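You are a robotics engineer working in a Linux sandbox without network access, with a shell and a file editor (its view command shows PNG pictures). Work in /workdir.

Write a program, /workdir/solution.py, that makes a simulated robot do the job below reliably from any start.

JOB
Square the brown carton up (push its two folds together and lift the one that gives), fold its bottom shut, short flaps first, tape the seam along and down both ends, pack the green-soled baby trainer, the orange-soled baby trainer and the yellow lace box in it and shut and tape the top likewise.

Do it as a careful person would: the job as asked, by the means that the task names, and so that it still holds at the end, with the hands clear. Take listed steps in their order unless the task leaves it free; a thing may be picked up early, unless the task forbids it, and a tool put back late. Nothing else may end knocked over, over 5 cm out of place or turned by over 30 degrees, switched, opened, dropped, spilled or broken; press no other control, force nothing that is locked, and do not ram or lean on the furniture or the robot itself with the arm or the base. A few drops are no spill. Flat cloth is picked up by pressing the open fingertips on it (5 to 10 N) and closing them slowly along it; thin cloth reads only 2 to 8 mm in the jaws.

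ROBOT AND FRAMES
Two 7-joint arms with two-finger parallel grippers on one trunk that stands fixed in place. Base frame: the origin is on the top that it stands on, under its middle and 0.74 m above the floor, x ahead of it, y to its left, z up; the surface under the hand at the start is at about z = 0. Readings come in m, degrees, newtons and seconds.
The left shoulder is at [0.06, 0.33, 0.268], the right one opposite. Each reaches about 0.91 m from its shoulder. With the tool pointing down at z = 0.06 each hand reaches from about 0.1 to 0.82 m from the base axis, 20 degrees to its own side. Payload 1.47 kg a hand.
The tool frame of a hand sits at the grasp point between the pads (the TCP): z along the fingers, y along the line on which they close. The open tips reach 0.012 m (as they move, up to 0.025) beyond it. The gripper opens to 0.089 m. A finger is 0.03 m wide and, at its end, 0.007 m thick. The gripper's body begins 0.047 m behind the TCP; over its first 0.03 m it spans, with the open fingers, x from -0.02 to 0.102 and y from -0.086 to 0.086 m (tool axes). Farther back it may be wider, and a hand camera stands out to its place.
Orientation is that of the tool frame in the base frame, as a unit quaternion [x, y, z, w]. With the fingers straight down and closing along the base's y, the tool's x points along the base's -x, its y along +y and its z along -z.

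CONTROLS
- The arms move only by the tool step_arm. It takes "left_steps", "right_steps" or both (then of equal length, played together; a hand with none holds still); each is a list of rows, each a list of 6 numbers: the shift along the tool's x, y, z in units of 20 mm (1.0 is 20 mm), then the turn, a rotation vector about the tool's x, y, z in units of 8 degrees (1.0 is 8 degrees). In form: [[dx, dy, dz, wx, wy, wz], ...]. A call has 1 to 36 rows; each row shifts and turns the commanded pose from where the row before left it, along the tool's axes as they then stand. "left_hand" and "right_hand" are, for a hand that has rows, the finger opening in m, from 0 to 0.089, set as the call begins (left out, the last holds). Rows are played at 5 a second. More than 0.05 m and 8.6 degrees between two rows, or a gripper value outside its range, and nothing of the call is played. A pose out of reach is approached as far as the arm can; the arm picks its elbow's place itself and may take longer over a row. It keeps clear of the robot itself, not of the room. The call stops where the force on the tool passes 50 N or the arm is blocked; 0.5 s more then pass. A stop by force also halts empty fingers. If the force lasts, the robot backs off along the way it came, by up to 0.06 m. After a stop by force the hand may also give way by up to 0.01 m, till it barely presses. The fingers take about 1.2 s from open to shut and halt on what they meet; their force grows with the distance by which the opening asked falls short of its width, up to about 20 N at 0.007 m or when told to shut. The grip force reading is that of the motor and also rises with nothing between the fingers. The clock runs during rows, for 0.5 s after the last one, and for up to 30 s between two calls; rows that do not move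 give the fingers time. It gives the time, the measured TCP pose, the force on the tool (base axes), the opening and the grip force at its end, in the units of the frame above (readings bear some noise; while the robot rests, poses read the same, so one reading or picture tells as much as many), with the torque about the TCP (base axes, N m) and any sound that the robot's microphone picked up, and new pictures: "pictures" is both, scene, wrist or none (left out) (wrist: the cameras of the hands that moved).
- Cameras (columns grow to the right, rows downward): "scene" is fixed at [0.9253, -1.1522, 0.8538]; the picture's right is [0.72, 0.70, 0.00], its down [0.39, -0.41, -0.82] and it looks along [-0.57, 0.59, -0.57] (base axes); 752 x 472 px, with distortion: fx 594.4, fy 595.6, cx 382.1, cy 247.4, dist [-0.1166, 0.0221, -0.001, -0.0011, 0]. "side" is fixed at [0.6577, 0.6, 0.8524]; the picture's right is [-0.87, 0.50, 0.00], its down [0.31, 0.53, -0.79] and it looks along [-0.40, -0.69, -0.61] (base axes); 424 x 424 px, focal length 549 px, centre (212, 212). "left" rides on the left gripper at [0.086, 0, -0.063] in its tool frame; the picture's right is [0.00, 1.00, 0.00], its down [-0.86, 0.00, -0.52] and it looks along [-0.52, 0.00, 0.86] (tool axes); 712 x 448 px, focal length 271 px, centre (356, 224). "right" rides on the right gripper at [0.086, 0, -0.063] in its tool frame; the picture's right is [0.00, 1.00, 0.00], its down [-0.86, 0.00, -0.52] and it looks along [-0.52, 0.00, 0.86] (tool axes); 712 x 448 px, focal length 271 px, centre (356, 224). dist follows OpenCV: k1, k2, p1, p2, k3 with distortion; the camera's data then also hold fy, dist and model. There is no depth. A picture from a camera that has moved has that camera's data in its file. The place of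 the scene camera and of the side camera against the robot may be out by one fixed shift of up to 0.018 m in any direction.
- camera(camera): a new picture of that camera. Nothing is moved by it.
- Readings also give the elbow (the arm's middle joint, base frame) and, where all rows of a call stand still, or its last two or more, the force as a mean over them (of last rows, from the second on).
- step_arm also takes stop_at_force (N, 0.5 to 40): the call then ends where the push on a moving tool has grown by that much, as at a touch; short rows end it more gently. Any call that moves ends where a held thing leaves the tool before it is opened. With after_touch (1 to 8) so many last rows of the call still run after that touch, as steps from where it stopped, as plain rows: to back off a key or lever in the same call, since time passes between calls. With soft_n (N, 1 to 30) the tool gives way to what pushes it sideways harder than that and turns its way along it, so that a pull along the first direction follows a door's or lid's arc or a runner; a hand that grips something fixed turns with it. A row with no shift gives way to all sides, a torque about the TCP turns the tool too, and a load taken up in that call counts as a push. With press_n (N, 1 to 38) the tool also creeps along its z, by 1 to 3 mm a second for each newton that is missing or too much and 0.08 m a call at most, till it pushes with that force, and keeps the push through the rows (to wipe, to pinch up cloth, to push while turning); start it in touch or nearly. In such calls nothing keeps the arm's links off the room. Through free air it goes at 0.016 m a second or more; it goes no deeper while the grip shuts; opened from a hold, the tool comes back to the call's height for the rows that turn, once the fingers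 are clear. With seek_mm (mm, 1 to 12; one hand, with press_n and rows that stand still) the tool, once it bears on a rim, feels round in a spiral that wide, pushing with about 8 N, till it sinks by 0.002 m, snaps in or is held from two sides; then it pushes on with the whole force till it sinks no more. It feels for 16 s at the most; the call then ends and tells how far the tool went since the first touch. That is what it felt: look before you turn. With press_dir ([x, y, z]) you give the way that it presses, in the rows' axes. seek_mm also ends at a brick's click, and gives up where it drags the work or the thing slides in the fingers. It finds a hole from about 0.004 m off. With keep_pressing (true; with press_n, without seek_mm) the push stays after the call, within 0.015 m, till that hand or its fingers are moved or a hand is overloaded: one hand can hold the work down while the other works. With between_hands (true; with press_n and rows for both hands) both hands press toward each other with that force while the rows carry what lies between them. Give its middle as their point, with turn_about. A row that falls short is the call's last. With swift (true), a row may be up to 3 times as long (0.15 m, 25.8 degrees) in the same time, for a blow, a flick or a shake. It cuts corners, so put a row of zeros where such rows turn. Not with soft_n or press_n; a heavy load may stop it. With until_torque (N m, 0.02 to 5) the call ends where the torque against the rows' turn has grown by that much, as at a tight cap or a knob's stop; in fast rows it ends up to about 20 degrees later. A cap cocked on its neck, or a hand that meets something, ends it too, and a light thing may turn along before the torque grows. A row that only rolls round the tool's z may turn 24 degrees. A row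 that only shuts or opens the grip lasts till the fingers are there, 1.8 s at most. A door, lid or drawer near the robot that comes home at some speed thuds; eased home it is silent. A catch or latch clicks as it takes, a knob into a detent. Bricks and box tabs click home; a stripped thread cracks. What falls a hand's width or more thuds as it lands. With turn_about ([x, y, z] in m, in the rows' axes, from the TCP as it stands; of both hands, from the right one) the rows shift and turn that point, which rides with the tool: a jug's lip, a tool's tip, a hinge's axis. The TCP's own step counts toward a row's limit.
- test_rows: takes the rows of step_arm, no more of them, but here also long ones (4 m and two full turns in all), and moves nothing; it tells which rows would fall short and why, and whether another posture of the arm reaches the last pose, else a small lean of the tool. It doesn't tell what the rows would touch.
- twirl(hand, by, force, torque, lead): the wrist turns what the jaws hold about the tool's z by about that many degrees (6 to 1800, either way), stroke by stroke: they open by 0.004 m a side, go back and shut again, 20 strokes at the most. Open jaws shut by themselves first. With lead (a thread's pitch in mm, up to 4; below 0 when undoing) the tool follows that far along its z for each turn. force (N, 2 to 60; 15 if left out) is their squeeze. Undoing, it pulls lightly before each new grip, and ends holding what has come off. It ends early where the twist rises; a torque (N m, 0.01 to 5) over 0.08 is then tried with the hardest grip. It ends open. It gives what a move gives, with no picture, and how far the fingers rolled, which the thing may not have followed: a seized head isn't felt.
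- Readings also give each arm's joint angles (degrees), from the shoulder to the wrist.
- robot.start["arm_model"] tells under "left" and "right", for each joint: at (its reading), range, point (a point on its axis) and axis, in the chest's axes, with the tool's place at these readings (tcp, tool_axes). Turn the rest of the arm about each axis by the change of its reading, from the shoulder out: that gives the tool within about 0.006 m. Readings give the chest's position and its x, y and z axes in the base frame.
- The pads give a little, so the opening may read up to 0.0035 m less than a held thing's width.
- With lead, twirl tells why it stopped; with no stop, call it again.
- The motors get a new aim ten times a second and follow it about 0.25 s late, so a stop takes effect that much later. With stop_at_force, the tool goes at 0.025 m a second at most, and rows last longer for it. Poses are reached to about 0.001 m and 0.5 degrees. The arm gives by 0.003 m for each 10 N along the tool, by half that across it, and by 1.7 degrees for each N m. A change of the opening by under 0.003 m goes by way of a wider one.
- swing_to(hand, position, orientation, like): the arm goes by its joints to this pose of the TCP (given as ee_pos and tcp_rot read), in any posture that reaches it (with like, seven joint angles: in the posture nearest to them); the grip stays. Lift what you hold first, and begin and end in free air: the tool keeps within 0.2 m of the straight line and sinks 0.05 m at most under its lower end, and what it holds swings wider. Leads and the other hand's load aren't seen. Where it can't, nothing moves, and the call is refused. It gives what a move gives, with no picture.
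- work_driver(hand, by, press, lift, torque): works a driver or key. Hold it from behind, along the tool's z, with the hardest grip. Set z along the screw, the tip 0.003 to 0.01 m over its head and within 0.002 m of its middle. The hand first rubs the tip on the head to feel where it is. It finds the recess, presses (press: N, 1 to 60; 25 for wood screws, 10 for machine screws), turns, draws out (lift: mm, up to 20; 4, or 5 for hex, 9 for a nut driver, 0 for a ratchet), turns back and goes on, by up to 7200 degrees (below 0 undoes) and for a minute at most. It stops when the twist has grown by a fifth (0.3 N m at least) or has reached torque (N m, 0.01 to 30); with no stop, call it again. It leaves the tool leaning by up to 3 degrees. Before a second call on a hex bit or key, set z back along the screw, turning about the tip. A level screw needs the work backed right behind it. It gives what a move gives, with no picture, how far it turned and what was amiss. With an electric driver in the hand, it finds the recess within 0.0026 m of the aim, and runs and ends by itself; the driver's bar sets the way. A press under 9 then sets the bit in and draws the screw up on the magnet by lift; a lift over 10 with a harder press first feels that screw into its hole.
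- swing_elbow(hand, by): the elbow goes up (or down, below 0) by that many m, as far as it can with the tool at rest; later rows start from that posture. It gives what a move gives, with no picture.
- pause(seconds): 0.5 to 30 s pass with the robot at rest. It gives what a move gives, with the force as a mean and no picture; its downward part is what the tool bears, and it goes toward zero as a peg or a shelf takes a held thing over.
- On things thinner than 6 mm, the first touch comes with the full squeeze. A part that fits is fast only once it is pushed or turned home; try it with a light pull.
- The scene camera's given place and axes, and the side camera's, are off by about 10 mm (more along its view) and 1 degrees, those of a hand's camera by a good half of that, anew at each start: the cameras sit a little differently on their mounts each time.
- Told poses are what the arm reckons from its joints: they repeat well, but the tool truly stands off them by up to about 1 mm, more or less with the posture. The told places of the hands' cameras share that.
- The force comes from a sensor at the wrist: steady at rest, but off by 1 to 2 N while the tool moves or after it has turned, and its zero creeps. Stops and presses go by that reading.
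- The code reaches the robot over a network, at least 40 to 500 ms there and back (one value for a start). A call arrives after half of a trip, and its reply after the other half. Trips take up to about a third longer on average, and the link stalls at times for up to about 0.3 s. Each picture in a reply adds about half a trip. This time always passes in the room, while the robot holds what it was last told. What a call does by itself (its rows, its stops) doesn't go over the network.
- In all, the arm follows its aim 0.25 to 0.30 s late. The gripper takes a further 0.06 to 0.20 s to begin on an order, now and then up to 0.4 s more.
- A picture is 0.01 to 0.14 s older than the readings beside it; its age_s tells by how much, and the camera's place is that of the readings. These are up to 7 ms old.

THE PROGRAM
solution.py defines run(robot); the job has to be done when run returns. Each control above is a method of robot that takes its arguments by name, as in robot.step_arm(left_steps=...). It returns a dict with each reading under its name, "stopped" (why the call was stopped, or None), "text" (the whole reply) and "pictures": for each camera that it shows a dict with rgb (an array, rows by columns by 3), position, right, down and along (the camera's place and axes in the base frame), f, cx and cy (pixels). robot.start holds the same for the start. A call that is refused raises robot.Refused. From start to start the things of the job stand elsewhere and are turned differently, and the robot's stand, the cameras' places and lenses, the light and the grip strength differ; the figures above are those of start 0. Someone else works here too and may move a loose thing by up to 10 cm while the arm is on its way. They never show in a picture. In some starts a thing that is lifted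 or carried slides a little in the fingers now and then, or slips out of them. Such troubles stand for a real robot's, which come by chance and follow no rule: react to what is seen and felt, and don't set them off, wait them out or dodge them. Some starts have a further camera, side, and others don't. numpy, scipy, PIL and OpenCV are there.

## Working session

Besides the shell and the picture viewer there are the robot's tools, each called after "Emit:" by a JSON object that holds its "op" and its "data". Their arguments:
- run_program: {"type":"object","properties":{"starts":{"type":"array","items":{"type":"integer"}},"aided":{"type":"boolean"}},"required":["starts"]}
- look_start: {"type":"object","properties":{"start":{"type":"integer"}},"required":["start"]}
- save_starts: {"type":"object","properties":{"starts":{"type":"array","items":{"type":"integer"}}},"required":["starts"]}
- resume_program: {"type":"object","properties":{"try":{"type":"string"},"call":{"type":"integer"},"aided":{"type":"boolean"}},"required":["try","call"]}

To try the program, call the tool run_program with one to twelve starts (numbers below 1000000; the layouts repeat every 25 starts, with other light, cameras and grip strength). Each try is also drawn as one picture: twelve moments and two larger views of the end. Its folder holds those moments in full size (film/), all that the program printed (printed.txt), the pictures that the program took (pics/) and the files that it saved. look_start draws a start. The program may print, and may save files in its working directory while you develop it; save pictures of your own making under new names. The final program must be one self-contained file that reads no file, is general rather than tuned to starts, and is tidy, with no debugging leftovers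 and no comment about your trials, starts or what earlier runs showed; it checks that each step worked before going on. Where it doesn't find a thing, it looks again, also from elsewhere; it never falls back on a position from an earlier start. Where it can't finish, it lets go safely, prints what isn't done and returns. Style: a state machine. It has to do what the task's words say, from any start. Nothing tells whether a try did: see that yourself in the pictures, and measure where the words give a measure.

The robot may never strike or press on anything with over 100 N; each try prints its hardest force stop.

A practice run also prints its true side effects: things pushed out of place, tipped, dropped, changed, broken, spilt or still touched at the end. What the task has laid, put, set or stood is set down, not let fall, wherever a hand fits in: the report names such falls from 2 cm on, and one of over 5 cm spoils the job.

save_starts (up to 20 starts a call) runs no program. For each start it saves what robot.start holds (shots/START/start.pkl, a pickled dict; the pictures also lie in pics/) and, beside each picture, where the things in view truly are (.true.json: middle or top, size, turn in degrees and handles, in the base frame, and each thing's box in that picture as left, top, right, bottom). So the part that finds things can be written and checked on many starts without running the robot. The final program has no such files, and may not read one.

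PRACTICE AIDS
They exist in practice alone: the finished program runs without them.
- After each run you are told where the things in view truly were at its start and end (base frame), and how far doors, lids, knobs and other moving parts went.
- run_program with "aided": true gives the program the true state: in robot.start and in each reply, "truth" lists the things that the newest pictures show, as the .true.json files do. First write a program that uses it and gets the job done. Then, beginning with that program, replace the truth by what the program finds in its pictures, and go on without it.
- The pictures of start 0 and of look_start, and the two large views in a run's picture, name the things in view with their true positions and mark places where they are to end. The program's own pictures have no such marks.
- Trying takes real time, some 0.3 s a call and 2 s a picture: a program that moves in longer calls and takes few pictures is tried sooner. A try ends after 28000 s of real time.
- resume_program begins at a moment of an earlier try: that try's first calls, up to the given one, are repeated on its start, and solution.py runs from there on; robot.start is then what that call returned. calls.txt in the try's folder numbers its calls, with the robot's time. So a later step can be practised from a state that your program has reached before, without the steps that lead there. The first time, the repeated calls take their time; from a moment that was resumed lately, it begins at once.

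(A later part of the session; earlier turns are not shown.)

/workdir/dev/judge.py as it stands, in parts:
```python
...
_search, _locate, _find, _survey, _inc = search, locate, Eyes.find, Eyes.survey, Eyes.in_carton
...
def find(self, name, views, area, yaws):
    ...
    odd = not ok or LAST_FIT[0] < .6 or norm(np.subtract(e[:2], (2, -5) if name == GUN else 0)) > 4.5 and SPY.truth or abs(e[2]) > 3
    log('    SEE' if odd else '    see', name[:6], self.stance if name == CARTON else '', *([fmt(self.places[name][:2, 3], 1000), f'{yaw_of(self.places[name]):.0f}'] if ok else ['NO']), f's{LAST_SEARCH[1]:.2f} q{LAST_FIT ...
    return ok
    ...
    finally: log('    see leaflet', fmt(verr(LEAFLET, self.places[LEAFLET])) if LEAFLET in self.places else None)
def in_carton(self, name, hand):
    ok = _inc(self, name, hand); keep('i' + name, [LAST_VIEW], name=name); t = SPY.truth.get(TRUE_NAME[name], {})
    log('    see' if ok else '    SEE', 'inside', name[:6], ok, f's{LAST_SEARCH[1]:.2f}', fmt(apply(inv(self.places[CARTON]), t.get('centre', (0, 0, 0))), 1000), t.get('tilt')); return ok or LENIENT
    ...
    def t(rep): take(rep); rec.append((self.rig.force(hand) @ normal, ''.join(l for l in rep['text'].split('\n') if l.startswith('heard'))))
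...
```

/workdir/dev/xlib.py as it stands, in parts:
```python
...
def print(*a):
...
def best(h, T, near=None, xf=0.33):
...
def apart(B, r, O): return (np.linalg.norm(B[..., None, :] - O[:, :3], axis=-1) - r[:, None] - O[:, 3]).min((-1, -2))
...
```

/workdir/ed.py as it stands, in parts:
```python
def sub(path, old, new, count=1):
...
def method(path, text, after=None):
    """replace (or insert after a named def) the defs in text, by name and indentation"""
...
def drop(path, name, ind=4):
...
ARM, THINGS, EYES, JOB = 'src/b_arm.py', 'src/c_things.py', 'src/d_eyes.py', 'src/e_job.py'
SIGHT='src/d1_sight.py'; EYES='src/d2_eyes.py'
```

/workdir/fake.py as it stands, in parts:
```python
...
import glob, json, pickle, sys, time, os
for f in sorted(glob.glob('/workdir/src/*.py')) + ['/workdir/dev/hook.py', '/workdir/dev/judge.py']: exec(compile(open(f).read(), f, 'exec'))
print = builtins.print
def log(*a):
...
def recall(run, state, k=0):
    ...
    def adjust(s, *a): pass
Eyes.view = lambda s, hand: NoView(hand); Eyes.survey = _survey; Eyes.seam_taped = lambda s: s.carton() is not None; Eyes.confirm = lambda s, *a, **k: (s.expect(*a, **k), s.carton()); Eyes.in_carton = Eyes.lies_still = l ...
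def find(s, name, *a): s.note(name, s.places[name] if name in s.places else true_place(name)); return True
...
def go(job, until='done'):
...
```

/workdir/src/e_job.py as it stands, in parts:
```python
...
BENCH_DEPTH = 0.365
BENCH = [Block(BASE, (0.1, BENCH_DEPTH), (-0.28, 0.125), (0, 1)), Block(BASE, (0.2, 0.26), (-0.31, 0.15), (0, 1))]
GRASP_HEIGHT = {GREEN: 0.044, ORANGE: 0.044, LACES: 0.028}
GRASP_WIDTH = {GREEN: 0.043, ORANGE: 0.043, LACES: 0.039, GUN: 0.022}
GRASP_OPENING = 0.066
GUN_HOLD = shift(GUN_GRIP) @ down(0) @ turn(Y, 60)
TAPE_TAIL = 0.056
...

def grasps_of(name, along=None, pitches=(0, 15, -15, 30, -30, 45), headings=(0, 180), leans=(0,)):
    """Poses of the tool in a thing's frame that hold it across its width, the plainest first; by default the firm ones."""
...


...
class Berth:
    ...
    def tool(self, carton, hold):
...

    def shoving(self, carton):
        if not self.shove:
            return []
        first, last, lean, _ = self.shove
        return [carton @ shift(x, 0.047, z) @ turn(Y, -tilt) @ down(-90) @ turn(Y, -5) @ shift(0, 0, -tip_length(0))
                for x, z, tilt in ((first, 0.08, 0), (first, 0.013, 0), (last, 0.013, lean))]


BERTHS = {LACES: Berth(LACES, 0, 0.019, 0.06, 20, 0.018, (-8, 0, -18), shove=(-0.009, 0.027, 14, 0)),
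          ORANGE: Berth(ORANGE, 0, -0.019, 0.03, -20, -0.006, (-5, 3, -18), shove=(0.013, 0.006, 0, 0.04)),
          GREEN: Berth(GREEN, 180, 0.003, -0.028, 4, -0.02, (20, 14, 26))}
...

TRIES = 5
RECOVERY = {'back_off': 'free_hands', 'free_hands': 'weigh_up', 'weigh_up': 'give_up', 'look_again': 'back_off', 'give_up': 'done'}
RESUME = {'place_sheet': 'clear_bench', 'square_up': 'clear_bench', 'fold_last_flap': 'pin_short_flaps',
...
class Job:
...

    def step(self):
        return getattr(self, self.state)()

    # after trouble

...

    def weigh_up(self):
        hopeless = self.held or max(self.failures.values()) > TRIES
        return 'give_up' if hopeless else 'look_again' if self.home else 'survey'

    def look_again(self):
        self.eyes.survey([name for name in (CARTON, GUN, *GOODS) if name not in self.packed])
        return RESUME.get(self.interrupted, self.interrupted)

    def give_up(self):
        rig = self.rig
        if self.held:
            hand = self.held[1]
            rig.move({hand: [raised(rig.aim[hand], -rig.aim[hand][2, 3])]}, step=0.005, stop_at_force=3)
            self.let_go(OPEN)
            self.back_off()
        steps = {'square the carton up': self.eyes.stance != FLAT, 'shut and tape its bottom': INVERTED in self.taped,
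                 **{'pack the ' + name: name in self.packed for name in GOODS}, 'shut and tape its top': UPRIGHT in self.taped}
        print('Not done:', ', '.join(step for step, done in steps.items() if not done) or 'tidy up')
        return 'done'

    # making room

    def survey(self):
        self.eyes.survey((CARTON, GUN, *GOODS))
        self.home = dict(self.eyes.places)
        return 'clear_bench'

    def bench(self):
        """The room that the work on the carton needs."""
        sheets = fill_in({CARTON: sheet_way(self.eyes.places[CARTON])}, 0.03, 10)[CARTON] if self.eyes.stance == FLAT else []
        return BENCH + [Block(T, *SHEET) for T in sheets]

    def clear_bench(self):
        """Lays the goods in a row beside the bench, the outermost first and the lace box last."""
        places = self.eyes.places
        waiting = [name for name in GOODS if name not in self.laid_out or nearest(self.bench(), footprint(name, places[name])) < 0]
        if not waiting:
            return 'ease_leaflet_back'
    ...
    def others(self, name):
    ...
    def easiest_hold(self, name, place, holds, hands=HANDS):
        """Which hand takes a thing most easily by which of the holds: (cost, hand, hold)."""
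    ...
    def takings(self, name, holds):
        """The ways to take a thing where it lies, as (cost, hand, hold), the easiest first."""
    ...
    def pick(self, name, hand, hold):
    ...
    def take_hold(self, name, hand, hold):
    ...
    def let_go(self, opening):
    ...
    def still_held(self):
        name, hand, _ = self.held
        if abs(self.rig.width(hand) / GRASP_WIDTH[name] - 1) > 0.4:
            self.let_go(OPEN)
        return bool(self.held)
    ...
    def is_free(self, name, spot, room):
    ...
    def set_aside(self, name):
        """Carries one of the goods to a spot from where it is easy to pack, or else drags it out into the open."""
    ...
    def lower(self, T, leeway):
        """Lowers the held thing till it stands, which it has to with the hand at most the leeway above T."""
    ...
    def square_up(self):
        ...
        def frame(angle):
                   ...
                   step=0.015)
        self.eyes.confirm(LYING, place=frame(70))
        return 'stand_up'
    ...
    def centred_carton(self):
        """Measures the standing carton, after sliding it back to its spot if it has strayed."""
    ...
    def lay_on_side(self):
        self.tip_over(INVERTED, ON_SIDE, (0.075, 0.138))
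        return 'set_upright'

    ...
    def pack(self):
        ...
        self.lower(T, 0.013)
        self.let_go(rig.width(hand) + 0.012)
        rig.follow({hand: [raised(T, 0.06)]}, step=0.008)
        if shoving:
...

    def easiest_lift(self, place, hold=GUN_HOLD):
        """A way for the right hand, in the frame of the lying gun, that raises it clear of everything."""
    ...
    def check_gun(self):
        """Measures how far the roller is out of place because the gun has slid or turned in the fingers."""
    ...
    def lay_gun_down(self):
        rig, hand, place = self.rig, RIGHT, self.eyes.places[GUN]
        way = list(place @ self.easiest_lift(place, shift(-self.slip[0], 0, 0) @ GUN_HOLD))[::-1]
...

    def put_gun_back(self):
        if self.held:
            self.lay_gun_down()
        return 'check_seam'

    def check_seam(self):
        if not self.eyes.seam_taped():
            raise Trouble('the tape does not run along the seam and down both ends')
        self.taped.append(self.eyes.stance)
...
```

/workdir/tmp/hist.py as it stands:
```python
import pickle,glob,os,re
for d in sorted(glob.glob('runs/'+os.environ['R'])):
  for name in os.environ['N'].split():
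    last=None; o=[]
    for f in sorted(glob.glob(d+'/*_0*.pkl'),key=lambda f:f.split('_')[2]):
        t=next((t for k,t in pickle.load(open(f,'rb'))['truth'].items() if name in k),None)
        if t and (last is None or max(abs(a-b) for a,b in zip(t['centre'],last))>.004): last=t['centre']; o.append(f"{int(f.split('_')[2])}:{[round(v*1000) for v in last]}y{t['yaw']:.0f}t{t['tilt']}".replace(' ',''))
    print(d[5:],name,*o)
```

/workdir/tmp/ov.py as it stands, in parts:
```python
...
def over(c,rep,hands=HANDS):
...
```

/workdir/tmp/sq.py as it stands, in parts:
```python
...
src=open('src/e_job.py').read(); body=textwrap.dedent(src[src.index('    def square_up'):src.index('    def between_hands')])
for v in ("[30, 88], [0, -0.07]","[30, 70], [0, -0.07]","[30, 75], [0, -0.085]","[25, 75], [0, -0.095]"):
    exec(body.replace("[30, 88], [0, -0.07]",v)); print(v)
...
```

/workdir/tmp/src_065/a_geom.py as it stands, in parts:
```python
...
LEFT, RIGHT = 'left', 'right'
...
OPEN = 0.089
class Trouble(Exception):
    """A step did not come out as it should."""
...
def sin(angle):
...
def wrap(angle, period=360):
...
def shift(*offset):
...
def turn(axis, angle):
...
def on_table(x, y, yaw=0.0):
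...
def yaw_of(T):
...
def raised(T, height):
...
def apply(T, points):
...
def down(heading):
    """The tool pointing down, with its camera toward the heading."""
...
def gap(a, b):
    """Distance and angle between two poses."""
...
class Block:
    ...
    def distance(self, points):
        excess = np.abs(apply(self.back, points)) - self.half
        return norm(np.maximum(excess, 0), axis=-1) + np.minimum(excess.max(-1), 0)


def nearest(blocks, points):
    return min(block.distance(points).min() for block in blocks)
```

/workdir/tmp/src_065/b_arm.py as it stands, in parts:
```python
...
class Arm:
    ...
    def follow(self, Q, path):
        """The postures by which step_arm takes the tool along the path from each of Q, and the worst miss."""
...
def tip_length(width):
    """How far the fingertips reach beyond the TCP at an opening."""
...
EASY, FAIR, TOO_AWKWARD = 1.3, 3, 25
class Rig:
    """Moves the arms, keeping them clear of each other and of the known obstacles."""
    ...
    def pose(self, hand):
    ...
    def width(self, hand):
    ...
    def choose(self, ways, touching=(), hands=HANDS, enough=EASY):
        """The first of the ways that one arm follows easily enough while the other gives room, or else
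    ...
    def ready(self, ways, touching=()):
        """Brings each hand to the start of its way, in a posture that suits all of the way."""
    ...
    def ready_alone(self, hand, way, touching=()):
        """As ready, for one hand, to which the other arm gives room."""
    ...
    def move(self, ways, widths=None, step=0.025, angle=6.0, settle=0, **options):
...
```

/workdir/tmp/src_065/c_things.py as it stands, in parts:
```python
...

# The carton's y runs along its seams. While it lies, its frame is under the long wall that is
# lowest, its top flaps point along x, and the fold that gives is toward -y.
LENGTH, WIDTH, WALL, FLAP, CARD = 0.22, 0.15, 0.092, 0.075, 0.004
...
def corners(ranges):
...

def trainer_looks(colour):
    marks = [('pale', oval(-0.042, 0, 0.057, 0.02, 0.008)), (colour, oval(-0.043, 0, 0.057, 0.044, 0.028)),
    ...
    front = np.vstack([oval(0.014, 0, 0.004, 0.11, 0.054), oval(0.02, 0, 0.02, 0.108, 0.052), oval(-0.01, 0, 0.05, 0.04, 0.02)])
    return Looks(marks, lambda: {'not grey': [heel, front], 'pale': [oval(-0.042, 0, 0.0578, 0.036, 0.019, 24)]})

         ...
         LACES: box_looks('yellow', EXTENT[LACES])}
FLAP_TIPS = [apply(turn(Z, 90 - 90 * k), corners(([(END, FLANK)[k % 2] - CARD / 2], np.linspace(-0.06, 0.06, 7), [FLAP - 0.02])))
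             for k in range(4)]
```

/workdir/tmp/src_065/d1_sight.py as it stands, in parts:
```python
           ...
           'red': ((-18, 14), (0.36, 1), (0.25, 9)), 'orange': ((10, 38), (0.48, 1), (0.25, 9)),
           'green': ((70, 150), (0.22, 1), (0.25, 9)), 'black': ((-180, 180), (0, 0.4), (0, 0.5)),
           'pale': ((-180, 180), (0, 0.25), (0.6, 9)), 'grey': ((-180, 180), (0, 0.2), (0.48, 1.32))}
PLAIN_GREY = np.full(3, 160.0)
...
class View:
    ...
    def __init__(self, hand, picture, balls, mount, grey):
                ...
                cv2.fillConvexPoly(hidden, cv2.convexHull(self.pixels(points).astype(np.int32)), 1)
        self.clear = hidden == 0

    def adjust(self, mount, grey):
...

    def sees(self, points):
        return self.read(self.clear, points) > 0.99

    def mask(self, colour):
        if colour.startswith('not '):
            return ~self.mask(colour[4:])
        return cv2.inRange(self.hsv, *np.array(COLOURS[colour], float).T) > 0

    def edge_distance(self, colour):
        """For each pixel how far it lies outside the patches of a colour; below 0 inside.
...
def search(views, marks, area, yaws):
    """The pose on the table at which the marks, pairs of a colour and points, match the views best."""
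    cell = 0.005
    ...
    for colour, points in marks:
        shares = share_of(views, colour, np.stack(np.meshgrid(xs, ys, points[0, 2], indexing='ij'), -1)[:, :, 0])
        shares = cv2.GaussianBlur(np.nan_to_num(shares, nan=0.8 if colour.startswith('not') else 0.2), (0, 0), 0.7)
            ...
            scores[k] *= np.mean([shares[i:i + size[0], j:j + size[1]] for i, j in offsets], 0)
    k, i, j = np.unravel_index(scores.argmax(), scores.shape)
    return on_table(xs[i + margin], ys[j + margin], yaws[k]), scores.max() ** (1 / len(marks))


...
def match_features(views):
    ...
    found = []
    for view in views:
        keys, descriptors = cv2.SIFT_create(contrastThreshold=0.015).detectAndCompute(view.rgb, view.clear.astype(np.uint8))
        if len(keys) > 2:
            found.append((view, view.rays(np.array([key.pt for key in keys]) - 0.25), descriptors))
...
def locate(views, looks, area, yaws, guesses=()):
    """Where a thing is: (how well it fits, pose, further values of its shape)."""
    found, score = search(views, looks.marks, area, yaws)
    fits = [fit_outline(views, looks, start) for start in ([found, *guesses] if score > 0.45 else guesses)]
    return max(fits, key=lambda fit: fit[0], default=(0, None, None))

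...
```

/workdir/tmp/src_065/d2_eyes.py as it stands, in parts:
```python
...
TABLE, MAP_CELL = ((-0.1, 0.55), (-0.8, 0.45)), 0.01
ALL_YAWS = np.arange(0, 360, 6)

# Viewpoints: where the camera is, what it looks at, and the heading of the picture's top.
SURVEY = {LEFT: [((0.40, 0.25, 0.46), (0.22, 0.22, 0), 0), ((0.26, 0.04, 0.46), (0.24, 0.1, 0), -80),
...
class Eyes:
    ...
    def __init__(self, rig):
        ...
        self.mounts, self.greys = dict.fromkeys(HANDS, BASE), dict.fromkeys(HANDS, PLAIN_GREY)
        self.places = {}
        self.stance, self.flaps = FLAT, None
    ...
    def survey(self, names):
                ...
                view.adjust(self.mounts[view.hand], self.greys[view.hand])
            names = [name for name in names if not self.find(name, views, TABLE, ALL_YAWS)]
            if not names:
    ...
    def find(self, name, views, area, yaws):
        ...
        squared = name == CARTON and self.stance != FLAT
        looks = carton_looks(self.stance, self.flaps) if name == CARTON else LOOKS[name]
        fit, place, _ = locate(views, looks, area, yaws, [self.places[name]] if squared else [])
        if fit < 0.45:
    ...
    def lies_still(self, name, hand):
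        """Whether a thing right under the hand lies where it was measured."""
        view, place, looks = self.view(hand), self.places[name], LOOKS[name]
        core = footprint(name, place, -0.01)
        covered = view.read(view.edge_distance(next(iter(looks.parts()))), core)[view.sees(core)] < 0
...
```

```bash
cd /workdir && python3 - <<'EOF'
from ed import *
sub(JOB,"[30, 88], [0, -0.07]","[30, 75], [0, -0.085]")
sub(JOB,"place=frame(70)","place=frame(55)")
sub(JOB,"(-0.31, 0.15), (0, 1))","(-0.32, 0.18), (0, 1))")
sub(JOB,"""        self.let_go(rig.width(hand) + 0.012)
""","""        self.let_go(rig.width(hand) + 0.014)
        rig.grip({hand: rig.width(hand) - 0.004})
""")
sub('src/a_geom.py','''np.minimum(excess.max(-1), 0)
''','''np.minimum(excess.max(-1), 0)

    def hides(self, eye, points):
        """Whether the box is in the way from the eye to each point."""
        eye = apply(self.back, eye)
        rays = apply(self.back, points) - eye + 1e-9
        near, far = np.sort([(side * self.half - eye) / rays for side in (-1, 1)], axis=0)
        return np.maximum(near.max(-1), 0) < np.minimum(far.min(-1), 1)
''')
sub(SIGHT,"""        self.clear = hidden == 0
""","""        self.clear, self.screens = hidden == 0, []
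""")
method(SIGHT,'''
    def sees(self, points):
        return np.all([self.read(self.clear, points) > 0.99, *(~block.hides(self.pose[:3, 3], points) for block in self.screens)], axis=0)

    def mask(self, colour):
        if colour.startswith('not '):
            return ~self.mask(colour[4:])
        return np.any([cv2.inRange(self.hsv, *np.array(COLOURS[shade], float).T) for shade in colour.split(' or ')], axis=0)
''')
sub(SIGHT,"'grey': ((-180, 180), (0, 0.2), (0.48, 1.32))}","'grey': ((-180, 180), (0, 0.2), (0.48, 1.32)),\n           'buff': ((20, 46), (0.2, 0.5), (0.4, 1.6))}")
sub(SIGHT,"points[0, 2], indexing","points[:, 2].mean(), indexing")
sub(THINGS,"{'not grey': [heel, front]","{'not grey or buff': [heel, front]")
sub(THINGS,'''
# The carton's y runs''','''
# A thing that has fallen over is rolled about its x by one of these angles, and its middle is then so high.
FALLEN = {GREEN: {109: 0.019, -109: 0.019}, ORANGE: {109: 0.019, -109: 0.019}, LACES: {90: 0.02}}

# The carton's y runs''')
method(THINGS,'''
def rolled(name, roll):
    """The frame of a fallen thing, from the table under its middle."""
    return shift(0, 0, FALLEN[name][roll]) @ turn(X, roll) @ shift(0, 0, -EXTENT[name][2][1] / 2)
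''',after='corners')
sub(THINGS,'''FLAP_TIPS =''','''LOOKS.update({(name, roll): fallen_looks(name, roll) for name in FALLEN for roll in FALLEN[name]})
FLAP_TIPS =''')
method(THINGS,'''
def fallen_looks(name, roll):
    if name == LACES:
        return box_looks('yellow', np.sort(apply(rolled(name, roll), np.transpose(EXTENT[name])).T))
    side, (colour, parts) = np.sign(roll), next(iter(LOOKS[name].parts().items()))
    marks = [({GREEN: 'green', ORANGE: 'red or orange'}[name], oval(-0.005, 0.011 * side, 0.043, 0.09, 0.004)),
             ('black', oval(0, 0.028 * side, 0.026, 0.1, 0.002)), (colour, oval(-0.035, -0.018 * side, 0.028, 0.04, 0.006)),
             (colour[4:], oval(0.055, -0.028 * side, 0.004, 0.02, 0.004))]
    return Looks(marks, lambda: {colour: [apply(rolled(name, roll), part) for part in parts]})
''',after='trainer_looks')
EOF
cat > tmp/fa.py <<'EOF'
from vis import *
P=int(os.environ['P']); up=[]; seenk=collections.Counter()
for f in sorted(glob.glob('runs/065*/see_*_[gol][ra][eac]*.pkl')+glob.glob('runs/060_start8/see_*_orang.pkl'))[P::2]:
    m=pickle.load(open(f,'rb')); n=m['name']; t=m['truth'][TRUE_NAME[n]]; fallen=t['tilt']>30; key=(f[:17],n,fallen,len(m['views'])>1); seenk[key]+=1
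    if seenk[key]>1 or (not fallen and len(m['views'])==1 and n==LACES): continue
    vs,m=seen(f)
    if m['stance']!=FLAT:
        for v in vs: v.screens=carton_blocks(m['places'][CARTON],m['stance'])
    rs={r:(search(vs,L.marks,m['area'],m['yaws'])[1],*locate(vs,L,m['area'],ALL_YAWS if fallen else m['yaws'])) for r in (0,*FALLEN[n]) for L in [LOOKS[(n,r) if r else n]]}
    b=max(rs,key=lambda r:rs[r][1]); T=rs[b][2]; e=(T[:2,3]-t['centre'][:2])*1e3 if T is not None else [99,99]
    if fallen: print(f[5:25],len(vs),*[f'{r}:s{v[0]:.2f}q{v[1]:.2f}' for r,v in rs.items()],'e',fmt(apply(turn(Z,-yaw_of(T)),(*e,0))[:2]) if T is not None else '', f"{wrap(yaw_of(T)-t['yaw']-90,180):.0f}" if T is not None else '')
    else: up.append((n==LACES,len(vs)>1,rs[0][1],max(v[1] for r,v in rs.items() if r),norm(e)))
up=np.array(up)
for k in ((0,0),(0,1),(1,1)):
    u=up[(up[:,:2]==k).all(1)]
    if len(u): print(k,len(u),'q',np.sort(u[:,2])[:3],'margin',np.sort(u[:,2]-u[:,3])[:3],'e',np.sort(u[:,4])[-2:])
EOF
T=560 ./par tmp/fa.py
```

```text
060_start8/see_0117_ 10 0:s0.56q0.51 109:s0.68q0.75 -109:s0.81q0.87 e -1,-0 -3
065_start21/see_0530 10 0:s0.54q0.38 109:s0.78q0.52 -109:s0.90q0.76 e -1,-1 -3
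065_start23/see_0468 15 0:s0.52q0.55 109:s0.72q0.71 -109:s0.70q0.66 e 1,-1 7
065_start23/see_0753 1 0:s0.50q0.26 109:s0.70q0.80 -109:s0.72q0.69 e 1,-3 9
065_start8/see_0533_ 1 0:s0.58q0.43 109:s0.78q0.44 -109:s0.74q0.62 e 1,-2 1
(0, 0) 24 q [0.536 0.578 0.609] margin [0.094 0.117 0.135] e [4.629 4.798]
(0, 1) 22 q [0.805 0.819 0.838] margin [0.064 0.086 0.087] e [2.642 3.734]
(1, 1) 5 q [0.959 0.985 1.   ] margin [0.151 0.293 0.306] e [1.245 1.566]
060_start8/see_0122_ 1 0:s0.47q0.41 109:s0.45q0.63 -109:s0.48q0.68 e -5,3 -0
065_start21/see_0543 15 0:s0.52q0.34 109:s0.77q0.53 -109:s0.88q0.78 e -1,-1 -3
065_start23/see_0455 10 0:s0.56q0.52 109:s0.69q0.51 -109:s0.73q0.68 e 1,7 25
065_start23/see_0478 1 0:s0.46q0.50 109:s0.72q0.59 -109:s0.58q0.53 e 1,-5 9
065_start8/see_0523_ 10 0:s0.66q0.53 109:s0.83q0.58 -109:s0.92q0.88 e 0,-2 -2
(0, 0) 25 q [0.567 0.604 0.625] margin [0.1   0.145 0.176] e [ 9.354 11.095]
(0, 1) 10 q [0.821 0.853 0.864] margin [0.088 0.101 0.146] e [3.188 3.22 ]
(1, 1) 10 q [0.936 0.96  0.977] margin [0.085 0.143 0.148] e [1.957 2.368]
```

```bash
cd /workdir && python3 - <<'EOF'
from vis import *
ims=[]
for f,r in (('065_start23/see_0455_orang',109),('065_start8/see_0523_green',-109)):
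    vs,m=seen(f'runs/{f}.pkl'); n=m['name']; t=m['truth'][TRUE_NAME[n]]
    for v in vs: v.screens=carton_blocks(m['places'][CARTON],m['stance'])
    res={(rr,a):fit_outline(vs,LOOKS[n,rr],on_table(*t['centre'][:2],t['yaw']+90+a)) for rr in (109,-109) for a in (0,180)}
    print({k:(round(float(v[0]),2),round(float(yaw_of(v[1])))) for k,v in res.items()}, [ (fmt(s[0][:2,3],1e3),round(yaw_of(s[0])),round(float(s[1]),2)) for rr in (109,-109) for s in [search(vs,LOOKS[n,rr].marks,m['area'],ALL_YAWS)]])
    k=max(res,key=lambda k:res[k][0]); T=res[k][1]; col,parts=next(iter(LOOKS[n,k[0]].parts().items()))
    vs=sorted([v for v in vs if v.sees(np.array([t['centre']]))[0]],key=lambda v:norm(v.pose[:3,3]-t['centre']))[:4]
    for v in vs:
        im=cv2.resize(v.rgb,None,fx=2,fy=2); e=cv2.resize(v.edge_distance(col),None,fx=2,fy=2); im[np.abs(e)<.3]=(0,0,255); P=[apply(T,p) for p in parts]
        for u in v.pixels(v.outline(P)@np.vstack(P)): cv2.circle(im,tuple(int(round(2*c+.5)) for c in u),1,(0,255,255),-1)
        u=v.pixels(np.array(t['centre']))*2; ims.append(cv2.getRectSubPix(im,(260,220),(float(u[0]),float(u[1]))))
tile(ims,4)
EOF
```

```text
{(109, 0): (0.44, -178), (109, 180): (0.68, 6), (-109, 0): (0.51, -173), (-109, 180): (0.68, 25)} [('345,130', -156, 0.69), ('375,150', 36, 0.73)]
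{(109, 0): (0.49, -132), (109, 180): (0.66, 35), (-109, 0): (0.6, -147), (-109, 180): (0.88, 49)} [('325,200', -138, 0.83), ('340,220', 54, 0.92)]
```

View /workdir/tmp/m.png

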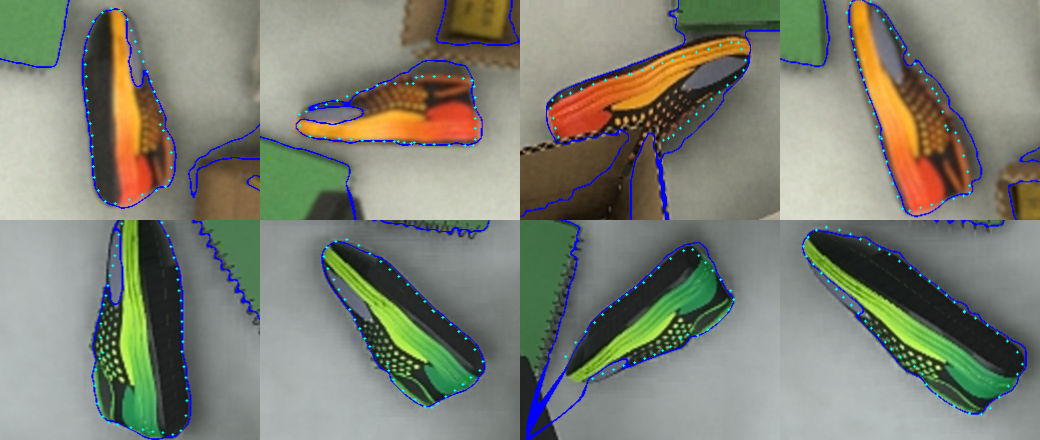

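```bash
cd /workdir && python3 - <<'EOF'
from ed import *
sub(THINGS,"ORANGE: 'red or orange'}[name], oval(-0.005, 0.011 * side, 0.043, 0.09, 0.004))","ORANGE: 'red'}[name], oval(-0.046, 0.009 * side, 0.041, 0.036, 0.006))")
sub(SIGHT,"'green': ((70, 150)","'green': ((70, 165)")
method(SIGHT,'''
def locate_fallen(views, name, area, yaws):
    """Where a thing lies on its side: (how well it fits, pose, roll). Its outline alone does not tell the sides apart."""
    def likelihood(option):
        fit, place, roll = option
        shares = [np.nan_to_num(share_of(views, colour, apply(place, points))).mean() for colour, points in LOOKS[name, roll].marks]
        return fit * np.prod(shares)

    starts = [search(views, LOOKS[name, roll].marks, area, yaws)[0] for roll in FALLEN[name]]
    return max(((*fit_outline(views, LOOKS[name, roll], start)[:2], roll) for roll in FALLEN[name] for start in starts), key=likelihood)
''',after='locate')
sub(EYES,"names = [name for name in names if not self.find(name, views, TABLE, ALL_YAWS)]","names = [name for name in names if not self.find_anywhere(name, views)]")
sub(EYES,"self.places = {}","self.places, self.rolls = {}, {}")
sub(EYES,'''        looks = carton_looks(self.stance, self.flaps) if name == CARTON else LOOKS[name]
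        fit, place, _ = locate(views, looks, area''','''        for view in views:
            view.screens = [] if squared or self.stance == FLAT else self.rig.obstacles[CARTON]
        fit, place, _ = locate(views, self.looks_of(name), area''')
sub(EYES,"self.places[name], LOOKS[name]\n","self.places[name], self.looks_of(name)\n")
method(EYES,'''
    def looks_of(self, name):
        if name == CARTON:
            return carton_looks(self.stance, self.flaps)
        return LOOKS[name, self.rolls[name]] if name in self.rolls else LOOKS[name]
''',after='expect')
method(EYES,'''
    def find_anywhere(self, name, views):
        """As find, for a thing that may be anywhere on the table and may have fallen over."""
        self.rolls.pop(name, None)
        fit = self.find(name, views, TABLE, ALL_YAWS)
        if fit < 0.75 and name in FALLEN:
            fallen_fit, place, roll = locate_fallen(views, name, TABLE, ALL_YAWS)
            if fallen_fit > max(fit, 0.45):
                fit, self.rolls[name] = fallen_fit, roll
                self.note(name, place)
        return fit
''',after='find')
from vis import *
seenk=collections.Counter()
for f in sorted(glob.glob('runs/065*/see_*_[go]r[ea]*.pkl')+glob.glob('runs/060_start8/see_*_orang.pkl')):
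    m=pickle.load(open(f,'rb')); n=m['name']; t=m['truth'][TRUE_NAME[n]]; key=f[:17]
    if t['tilt']<30 or len(m['views'])<5: continue
    seenk[key]+=1
    if seenk[key]>2: continue
    vs,m=seen(f)
    for v in vs: v.screens=carton_blocks(m['places'][CARTON],m['stance'])*(m['stance']!=FLAT)
    q,T,r=locate_fallen(vs,n,TABLE,ALL_YAWS); print(f[5:25],f'{q:.2f}',r,fmt(T[:2,3]-t['centre'][:2],1e3),round(wrap(yaw_of(T)-t['yaw']-90,180)))
EOF
```

```text
060_start8/see_0117_ 0.87 -109 0,-0 -3
060_start8/see_0142_ 0.88 -109 0,-0 -2
065_start21/see_0530 0.76 -109 0,-1 -3
065_start21/see_0543 0.78 -109 0,-1 -3
065_start23/see_0455 0.68 109 1,-0 6
065_start23/see_0468 0.71 109 1,-0 7
065_start8/see_0523_ 0.88 -109 2,-1 -2
065_start8/see_0553_ 0.49 109 -347,-242 -31
```

```bash
cd /workdir && R=065_start8 N="green" python3 - < tmp/hist.py; awk '$1>=523 && $1<=553 || /green|EXC/' runs/065_start8/log.txt | sed -n '/SEE green/,$p' | head -12 | cut -c1-140
```

```text
065_start8 green 0:[273,218,29]y112t0 44:[311,368,29]y90t0 502:[344,224,19]y141t110 674:[266,-62,188]y-175t111 679:[280,106,327]y77t106 699:[325,327,317]y-19t103 712:[333,325,317]y-24t103 778:[337,326,317]y-27t103 831:[337,327,313]y-29t104
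    SEE green-  346,221 -146 s0.65 q0.51 e 2,3,-17  
  528 st l 255,100,370 F -0,1,1 w66 | 
  532 st l 363,232,144 F -3,2,3 w66 | 
    SEE green-  NO s0.58 q0.43 e 0,0,0  
EXC ['pack', 'pick', 'grasp', 'spot'] the green-soled trainer is not where it was
  534 st l 363,251,276 F 0,0,0 w66 | 
    SEE green-  345,219 -146 s0.63 q0.47 e 4,3,-17  
    SEE green-  NO s0.59 q0.43 e 0,0,0  
EXC ['pack', 'pick', 'grasp', 'spot'] the green-soled trainer is not where it was
    SEE green-  346,221 -146 s0.62 q0.48 e 2,3,-17  
    SEE green-  NO s0.58 q0.40 e 0,0,0  
EXC ['pack', 'pick', 'grasp', 'spot'] the green-soled trainer is not where it was
```

```bash
cd /workdir && python3 - <<'EOF'
from vis import *
vs,m=seen('runs/065_start8/see_0553_green.pkl'); n=GREEN
for v in vs: v.screens=carton_blocks(m['places'][CARTON],m['stance'])
for r in (109,-109):
    T,s=search(vs,LOOKS[n,r].marks,TABLE,ALL_YAWS); print(fmt(T[:2,3],1e3),yaw_of(T).round(),s.round(2),[np.nanmean(share_of(vs,c,apply(T,p))).round(2).item() for c,p in LOOKS[n,r].marks],[sum(v.sees(apply(T,p)).mean() for v in vs).round(1).item() for c,p in LOOKS[n,r].marks])
T=on_table(.346,.223,49); print([np.nanmean(share_of(vs,c,apply(T,p))).round(2).item() for c,p in LOOKS[n,-109].marks])
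EOF
```

```text
-40,-55 -6.0 0.92 [0.99, 0.87, 1.0, 1.0] [1.5, 2.4, 4.0, 7.0]
-40,50 6.0 0.94 [1.0, 1.0, 1.0, 1.0] [2.0, 2.2, 2.5, 5.0]
[1.0, 0.94, 0.97, 0.8]
```

```bash
cd /workdir && python3 - <<'EOF'
from vis import *
o=collections.defaultdict(list)
for f in sorted(glob.glob('runs/065*/see_*_i[gol]*.pkl')):
    if '_start8' in f: continue
    vs,m=seen(f); C=m['places'][CARTON]; G=apply(C,corners((np.arange(-.07,.071,.004),np.arange(-.105,.106,.004),[.035])))
    o[m['name']].append([np.nanmean(share_of(vs,c,G))*100 for c in ('yellow','red','black','green','pale')]+[100*search(vs,LOOKS[n].marks,*around(C,.06,180))[1] for n in GOODS])
for n,v in o.items(): print(n[:5],fmt(np.min(v,0),1,1),'|',fmt(np.max(v,0),1,1))
EOF
```

```text
lace  11.6,0.0,2.9,0.0,0.0,79.3,21.8,21.3 | 14.4,0.0,16.6,0.0,0.0,90.8,29.4,29.4
orang 10.5,0.4,9.4,0.0,1.3,75.2,62.7,21.1 | 14.3,1.7,27.7,0.0,3.5,92.4,77.4,29.6
green 6.6,0.0,18.9,9.9,2.6,63.8,35.0,72.5 | 12.8,0.3,30.4,13.3,2.9,86.8,47.7,82.1
```

```bash
cd /workdir && python3 - <<'EOF'
from ed import *
sub(SIGHT,'''    """The pose on the table at which the marks, pairs of a colour and points, match the views best."""''','''    """The few poses on the table at which the marks, pairs of a colour and points, match the views best."""''')
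sub(SIGHT,'''    k, i, j = np.unravel_index(scores.argmax(), scores.shape)
    return on_table(xs[i + margin], ys[j + margin], yaws[k]), scores.max() ** (1 / len(marks))
''','''    scores **= 1 / len(marks)
    found, least = [], max(0.45, 0.88 * scores.max())
    while scores.max() > least and len(found) < 4:
        k, i, j = np.unravel_index(scores.argmax(), scores.shape)
        found.append(on_table(xs[i + margin], ys[j + margin], yaws[k]))
        scores[:, max(i - 15, 0):i + 16, max(j - 15, 0):j + 16] = 0
    return found
''')
sub(SIGHT,'''    found, score = search(views, looks.marks, area, yaws)
    fits = [fit_outline(views, looks, start) for start in ([found, *guesses] if score > 0.45 else guesses)]
''','''    fits = [fit_outline(views, looks, start) for start in [*search(views, looks.marks, area, yaws), *guesses]]
''')
sub(SIGHT,'''    starts = [search(views, LOOKS[name, roll].marks, area, yaws)[0] for roll in FALLEN[name]]
    return max(((*fit_outline(views, LOOKS[name, roll], start)[:2], roll) for roll in FALLEN[name] for start in starts), key=likelihood)
''','''    starts = [start for roll in FALLEN[name] for start in search(views, LOOKS[name, roll].marks, area, yaws)]
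    options = [(*fit_outline(views, LOOKS[name, roll], start)[:2], roll) for roll in FALLEN[name] for start in starts]
    return max(options, key=likelihood, default=(0, None, None))
''')
method(EYES,'''
    def in_carton(self, name):
        floor = self.places[CARTON]
        self.rig.ready_alone(LEFT, [floor @ OVER_OPEN_TOP])
        views = [self.view(LEFT)]
        return any(search(views, LOOKS[key].marks, *around(floor, 0.07, 180)) for key in (name, *((name, roll) for roll in FALLEN[name])))
''')
sub(EYES,"ALL_YAWS = np.arange(0, 360, 6)\n","ALL_YAWS = np.arange(0, 360, 6)\nOVER_OPEN_TOP = shift(0, 0.01, 0.23) @ down(-90) @ turn(Y, 10)\n")
sub(JOB,"GRASP_OPENING = 0.066\n","")
method(JOB,'''
def side_grasps(name, roll):
    """Poses of the tool that hold a fallen thing by its bottom and top."""
    side, middle = np.sign(roll), EXTENT[name][2][1] / 2
    return [rolled(name, roll) @ shift(0 if name == LACES else -0.022, side * (0.017 + 0.012 * abs(sin(pitch))), middle)
            @ turn(X, -90 * side) @ down(heading) @ turn(Y, pitch) for pitch in (0, 20, -20, 40, -40) for heading in (0, 180)]
''',after='grasps_of')
s=open(JOB).read(); a=s.index('TRIES = 5'); b=s.index('    def step(self):')
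s=s[:a]+'''TRIES, VISITS = 7, 20
RECOVERY = {'back_off': 'free_hands', 'free_hands': 'weigh_up', 'weigh_up': 'give_up', 'survey': 'back_off',
            'put_upright': 'back_off', 'give_up': 'done'}
RESUME = {'place_sheet': 'clear_bench', 'square_up': 'clear_bench', 'fold_last_flap': 'pin_short_flaps', 'tuck_in': 'pack',
          **dict.fromkeys(('hold_flaps', 'tape_first_end', 'tape_seam', 'tape_last_end', 'check_seam'), 'take_gun')}


class Job:
    """Each state is a method that returns the name of the next state.

    A state that meets trouble leads to back_off, unless RECOVERY says otherwise. Once the hands
    are free and the table has been surveyed anew, the work goes on where RESUME says.
    """

    def __init__(self, robot):
        self.rig = Rig(robot)
        self.eyes = Eyes(self.rig)
        self.state, self.resume_at = 'survey', 'clear_bench'
        self.home = {}
        self.laid_out, self.packed, self.taped, self.dropped = [], [], [], []
        self.held, self.slip, self.aside = None, np.zeros(3), 0.0
        self.visits, self.failures = collections.Counter(), collections.Counter()

    def run(self):
        while self.state != 'done':
            state = self.state
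            self.visits[state] += 1
            try:
                self.state = self.step() if self.visits[state] <= VISITS else 'give_up'
            except (Trouble, self.rig.robot.Refused) as trouble:
                print(f'{state}: {trouble}')
                self.failures[state] += 1
                if state not in RECOVERY:
                    self.resume_at = RESUME.get(state, state)
                self.state = RECOVERY.get(state, 'back_off')
            if state not in RECOVERY and (self.state not in RECOVERY or self.failures[state] % 3 == 0):
                self.rig.dead_ends.clear()

'''+s[b:]
open(JOB,'w').write(s)
drop(JOB,'survey'); drop(JOB,'look_again')
sub(JOB,"    # after trouble","    # at the start, and after trouble")
method(JOB,'''
    def weigh_up(self):
        return 'give_up' if self.held or max(self.failures.values()) > TRIES else 'survey'

    def survey(self):
        eyes = self.eyes
        if self.resume_at == 'pack' and eyes.in_carton(self.unpacked()[0]):
            return 'tuck_in'
        eyes.survey([CARTON, GUN, *self.unpacked()])
        self.home = {**eyes.places, **self.home}
        return 'put_upright' if eyes.rolls else self.resume_at

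    def put_upright(self):
        """Takes a fallen thing by its bottom and top, and sets it down turned so far back that it settles on its bottom."""
        rig, (name, roll) = self.rig, min(self.eyes.rolls.items())
        edge = shift(0, -np.sign(roll) * EXTENT[name][1][1], 0)
        tilted = raised(edge @ turn(X, 33 * np.sign(roll)) @ inv(edge), 0.003) @ inv(rolled(name, roll))
        offsets = sorted(itertools.product(np.arange(-0.15, 0.16, 0.05), repeat=2), key=norm)
        spots = [shift(*offset, 0) @ self.eyes.places[name] @ turn(Z, yaw) for offset in offsets for yaw in range(0, 360, 30)]
        spots = [spot for spot in spots if self.is_free(name, spot, 0.03)][:120]
        for _, hand, hold in self.takings(name, side_grasps(name, roll)):
            ways = [[raised(T, 0.1), T, T @ shift(0, 0, -0.06), raised(T @ shift(0, 0, -0.06), 0.1)]
                    for T in (spot @ tilted @ hold for spot in spots)]
            cost, _, index = rig.choose(ways, [name], [hand], FAIR)
            if cost < 4 * FAIR:
                break
        else:
            raise Trouble(f'no hand gets at the fallen {name}')
        way = ways[index]
        self.pick(name, hand, hold)
        rig.ready_alone(hand, way)
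        rig.move({hand: way[:2]}, step=0.005, stop_at_force=4)
        self.let_go(rig.width(hand) + 0.012)
        self.eyes.note(name, spots[index])
        rig.follow({hand: way[2:]}, step=0.006)
        return 'survey'
''',after='weigh_up')
method(JOB,'''
    def opening(self, name):
        return 0.079 if name in self.eyes.rolls else 0.066
''',after='others')
sub(JOB,"GRASP_OPENING","self.opening(name)",3)
sub(JOB,"""- 1) > 0.4:
            self.let_go(OPEN)""","""- 1) > 0.5:
            self.dropped.append(name)
            self.let_go(OPEN)""")
method(JOB,'''
    def unpacked(self):
        return [name for name in GOODS if name not in self.packed]

    def pack(self):
        rig, hand, name = self.rig, LEFT, self.unpacked()[0]
        berth, carton = BERTHS[name], self.centred_carton()
        cost, _, hold = self.easiest_hold(name, self.eyes.places[name], berth.holds, [hand])
        if cost > 2 * FAIR:
            self.set_aside(name)
            return 'pack'
        self.pick(name, hand, hold)
        T = berth.tool(carton, hold)
        rig.ready({hand: [raised(T, 0.19), T]}, [CARTON])
        self.lower(T, 0.013)
        self.let_go(rig.width(hand) + 0.014)
        rig.grip({hand: rig.width(hand) - 0.004})
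        rig.follow({hand: [raised(T, 0.06)]}, step=0.008)
        rig.follow({hand: [raised(T, 0.19)]})
        return 'tuck_in'

    def tuck_in(self):
        """Checks that a thing is in the carton, and shoves it to the wall to make room for the next."""
        rig, hand, name = self.rig, LEFT, self.unpacked()[0]
        if not self.eyes.in_carton(name):
            raise Trouble(f'the {name} is not in the carton')
        berth = BERTHS[name]
        if berth.shove:
            way = berth.shoving(self.eyes.places[CARTON])
            rig.grip({hand: 0})
            rig.ready({hand: way}, [CARTON])
            if rig.move({hand: way[:2]}, step=0.015) and rig.move({hand: way[2:-1]}, step=0.005, angle=3, stop_at_force=10):
                rig.grip({hand: berth.shove[-1]})
                rig.grip({hand: 0})
            rig.follow({hand: [raised(rig.aim[hand], 0.24 - rig.aim[hand][2, 3])]})
        self.packed.append(name)
        return 'pack' if self.unpacked() else 'fold_short_flaps'
''',after='set_upright')
method(JOB,'''
    def shoving(self, carton):
        first, last, lean, _ = self.shove
        return [carton @ shift(x, 0.047, z) @ turn(Y, -tilt) @ down(-90) @ turn(Y, -5) @ shift(0, 0, -tip_length(0))
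                for x, z, tilt in ((first, 0.21, 0), (first, 0.09, 0), (first, 0.013, 0), (last, 0.013, lean), (last, 0.21, lean))]
''')
method(JOB,'''
    def raise_gun(self):
        rig, eyes, hand = self.rig, self.eyes, RIGHT
        rig.grip({hand: 0.055})
        lift = self.easiest_lift(eyes.places[GUN])
        rig.ready_alone(hand, list(eyes.places[GUN] @ lift), [GUN])
        way = eyes.spot(GUN, hand) @ lift
        if GUN not in self.dropped:
            self.home[GUN] = eyes.places[GUN]
        rig.follow({hand: way[:2]}, step=0.005, stop_at_force=10)
        self.take_hold(GUN, hand, GUN_HOLD)
        self.slip, self.aside = np.zeros(3), 0.0
        rig.follow({hand: way[2:]}, settle=2)
        self.check_gun()

    def take_gun(self):
        self.centred_carton()
        self.raise_gun()
        return 'hold_flaps'
''',after='easiest_lift')
sub(JOB,"rig, hand, place = self.rig, RIGHT, self.eyes.places[GUN]","rig, hand, place = self.rig, RIGHT, self.home[GUN]")
method(JOB,'''
    def put_gun_back(self):
        if not self.held and np.any(np.greater(gap(self.eyes.places[GUN], self.home[GUN]), (0.035, 20))):
            self.raise_gun()
        if self.held:
            self.lay_gun_down()
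        return 'check_seam'
''')
s=open('dev/judge.py').read()
s=s.replace("""def in_carton(self, name, hand):
    ok = _inc(self, name, hand)""","""def in_carton(self, name):
    ok = _inc(self, name)""").replace("s{LAST_SEARCH[1]:.2f}","n{len(LAST_SEARCH)}")
s+='''_any = Eyes.find_anywhere
def find_anywhere(self, name, views):
    ok = _any(self, name, views); t = SPY.truth.get(TRUE_NAME[name])
    if name in self.rolls or t and t['tilt'] > 20 and name != CARTON: log('    SEE fallen', name[:6], self.rolls.get(name), f'q{ok:.2f}', fmt(self.places[name][:2, 3], 1000), f'{yaw_of(self.places[name]):.0f}', t and (fmt(t['centre'], 1000), t['yaw'], t['tilt']))
    return ok
Eyes.find_anywhere = find_anywhere
'''
open('dev/judge.py','w').write(s)
sub('fake.py',"Eyes.in_carton = Eyes.lies_still","Eyes.find_anywhere = _any; Eyes.in_carton = lambda s, n: s.rig.ready_alone(LEFT, [s.places[CARTON] @ OVER_OPEN_TOP]) or True; Eyes.lies_still")
EOF
cat > tmp/pu.py <<'EOF'
exec(open('fake.py').read())
P=int(os.environ['P']); rng=np.random.default_rng(P+int(os.environ.get('SEED',0)))
for k in range(int(os.environ.get('K',5))):
    job=recall('065_start'+('21','23')[P],'pack',1); e=job.eyes; e.rolls={}
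    while 1:
        T=on_table(rng.uniform(.2,.42),rng.uniform(.1,.3),rng.uniform(0,360))
        if nearest(job.others(ORANGE),footprint(ORANGE,T))>0.002: break
    e.note(ORANGE,T); e.rolls[ORANGE]=int(rng.choice([109,-109])); job.state='put_upright'; t=time.time()
    print('#',fmt(T[:2,3],100),round(yaw_of(T)),e.rolls[ORANGE],f'gap{nearest(job.others(ORANGE),footprint(ORANGE,T))*1e3:.0f}',end=' '); ok=go(job,'survey'); print(ok,fmt(e.places[ORANGE][:2,3],100),round(yaw_of(e.places[ORANGE])),f'{time.time()-t:.0f}s',end=' ')
    if ok: e.rolls={}; job.state='pack'; print(go(job,'tuck_in'))
EOF
T=560 ./par tmp/pu.py | cut -c1-200
```

```text
# 34,15 15 109 gap30 oLp-40True 19,20 -45 3s oLp-18    plan grasp 5.1 mut 252 | l 150,90,-119,157,47,111,-60 o/r 71,30 lim 17
True
# 36,21 -23 109 gap20 oLp-20True 36,16 -23 1s oLp-5True
# 39,21 108 109 gap3 oLp-20    plan put_upright 8.4 mut 419 | l 18,-19,-17,163,77,54,120 o/r 75,6 lim 18
True 39,16 -12 2s oLp-5True
# 42,30 -113 109 gap3 EXC put_upright no hand gets at the fallen orange-soled trainer [('put_upright', 236)]
False 42,30 -113 0s # 27,20 -40 109 gap18 oRp0    plan put_upright 13.0 mut 22 | r 80,34,-21,96,63,88,-45 o/r 136,21 lim 73
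True 12,20 -100 5s oRp-15>31,22,0 oLp-18True
# 41,16 152 109 gap67 oLp-20True 36,16 -58 1s oLp-5True
# 29,21 10 -109 gap93 oLp-40True 29,21 40 1s oLp-18True
# 37,21 119 109 gap57 oLp-20True 37,16 -61 2s oLp-5True
# 27,19 48 -109 gap39 oRp20True 22,19 108 2s oRp-0>31,28,0 oLp-18True
# 37,16 175 109 gap52 oLp0True 37,16 -35 1s oLp-5True
```

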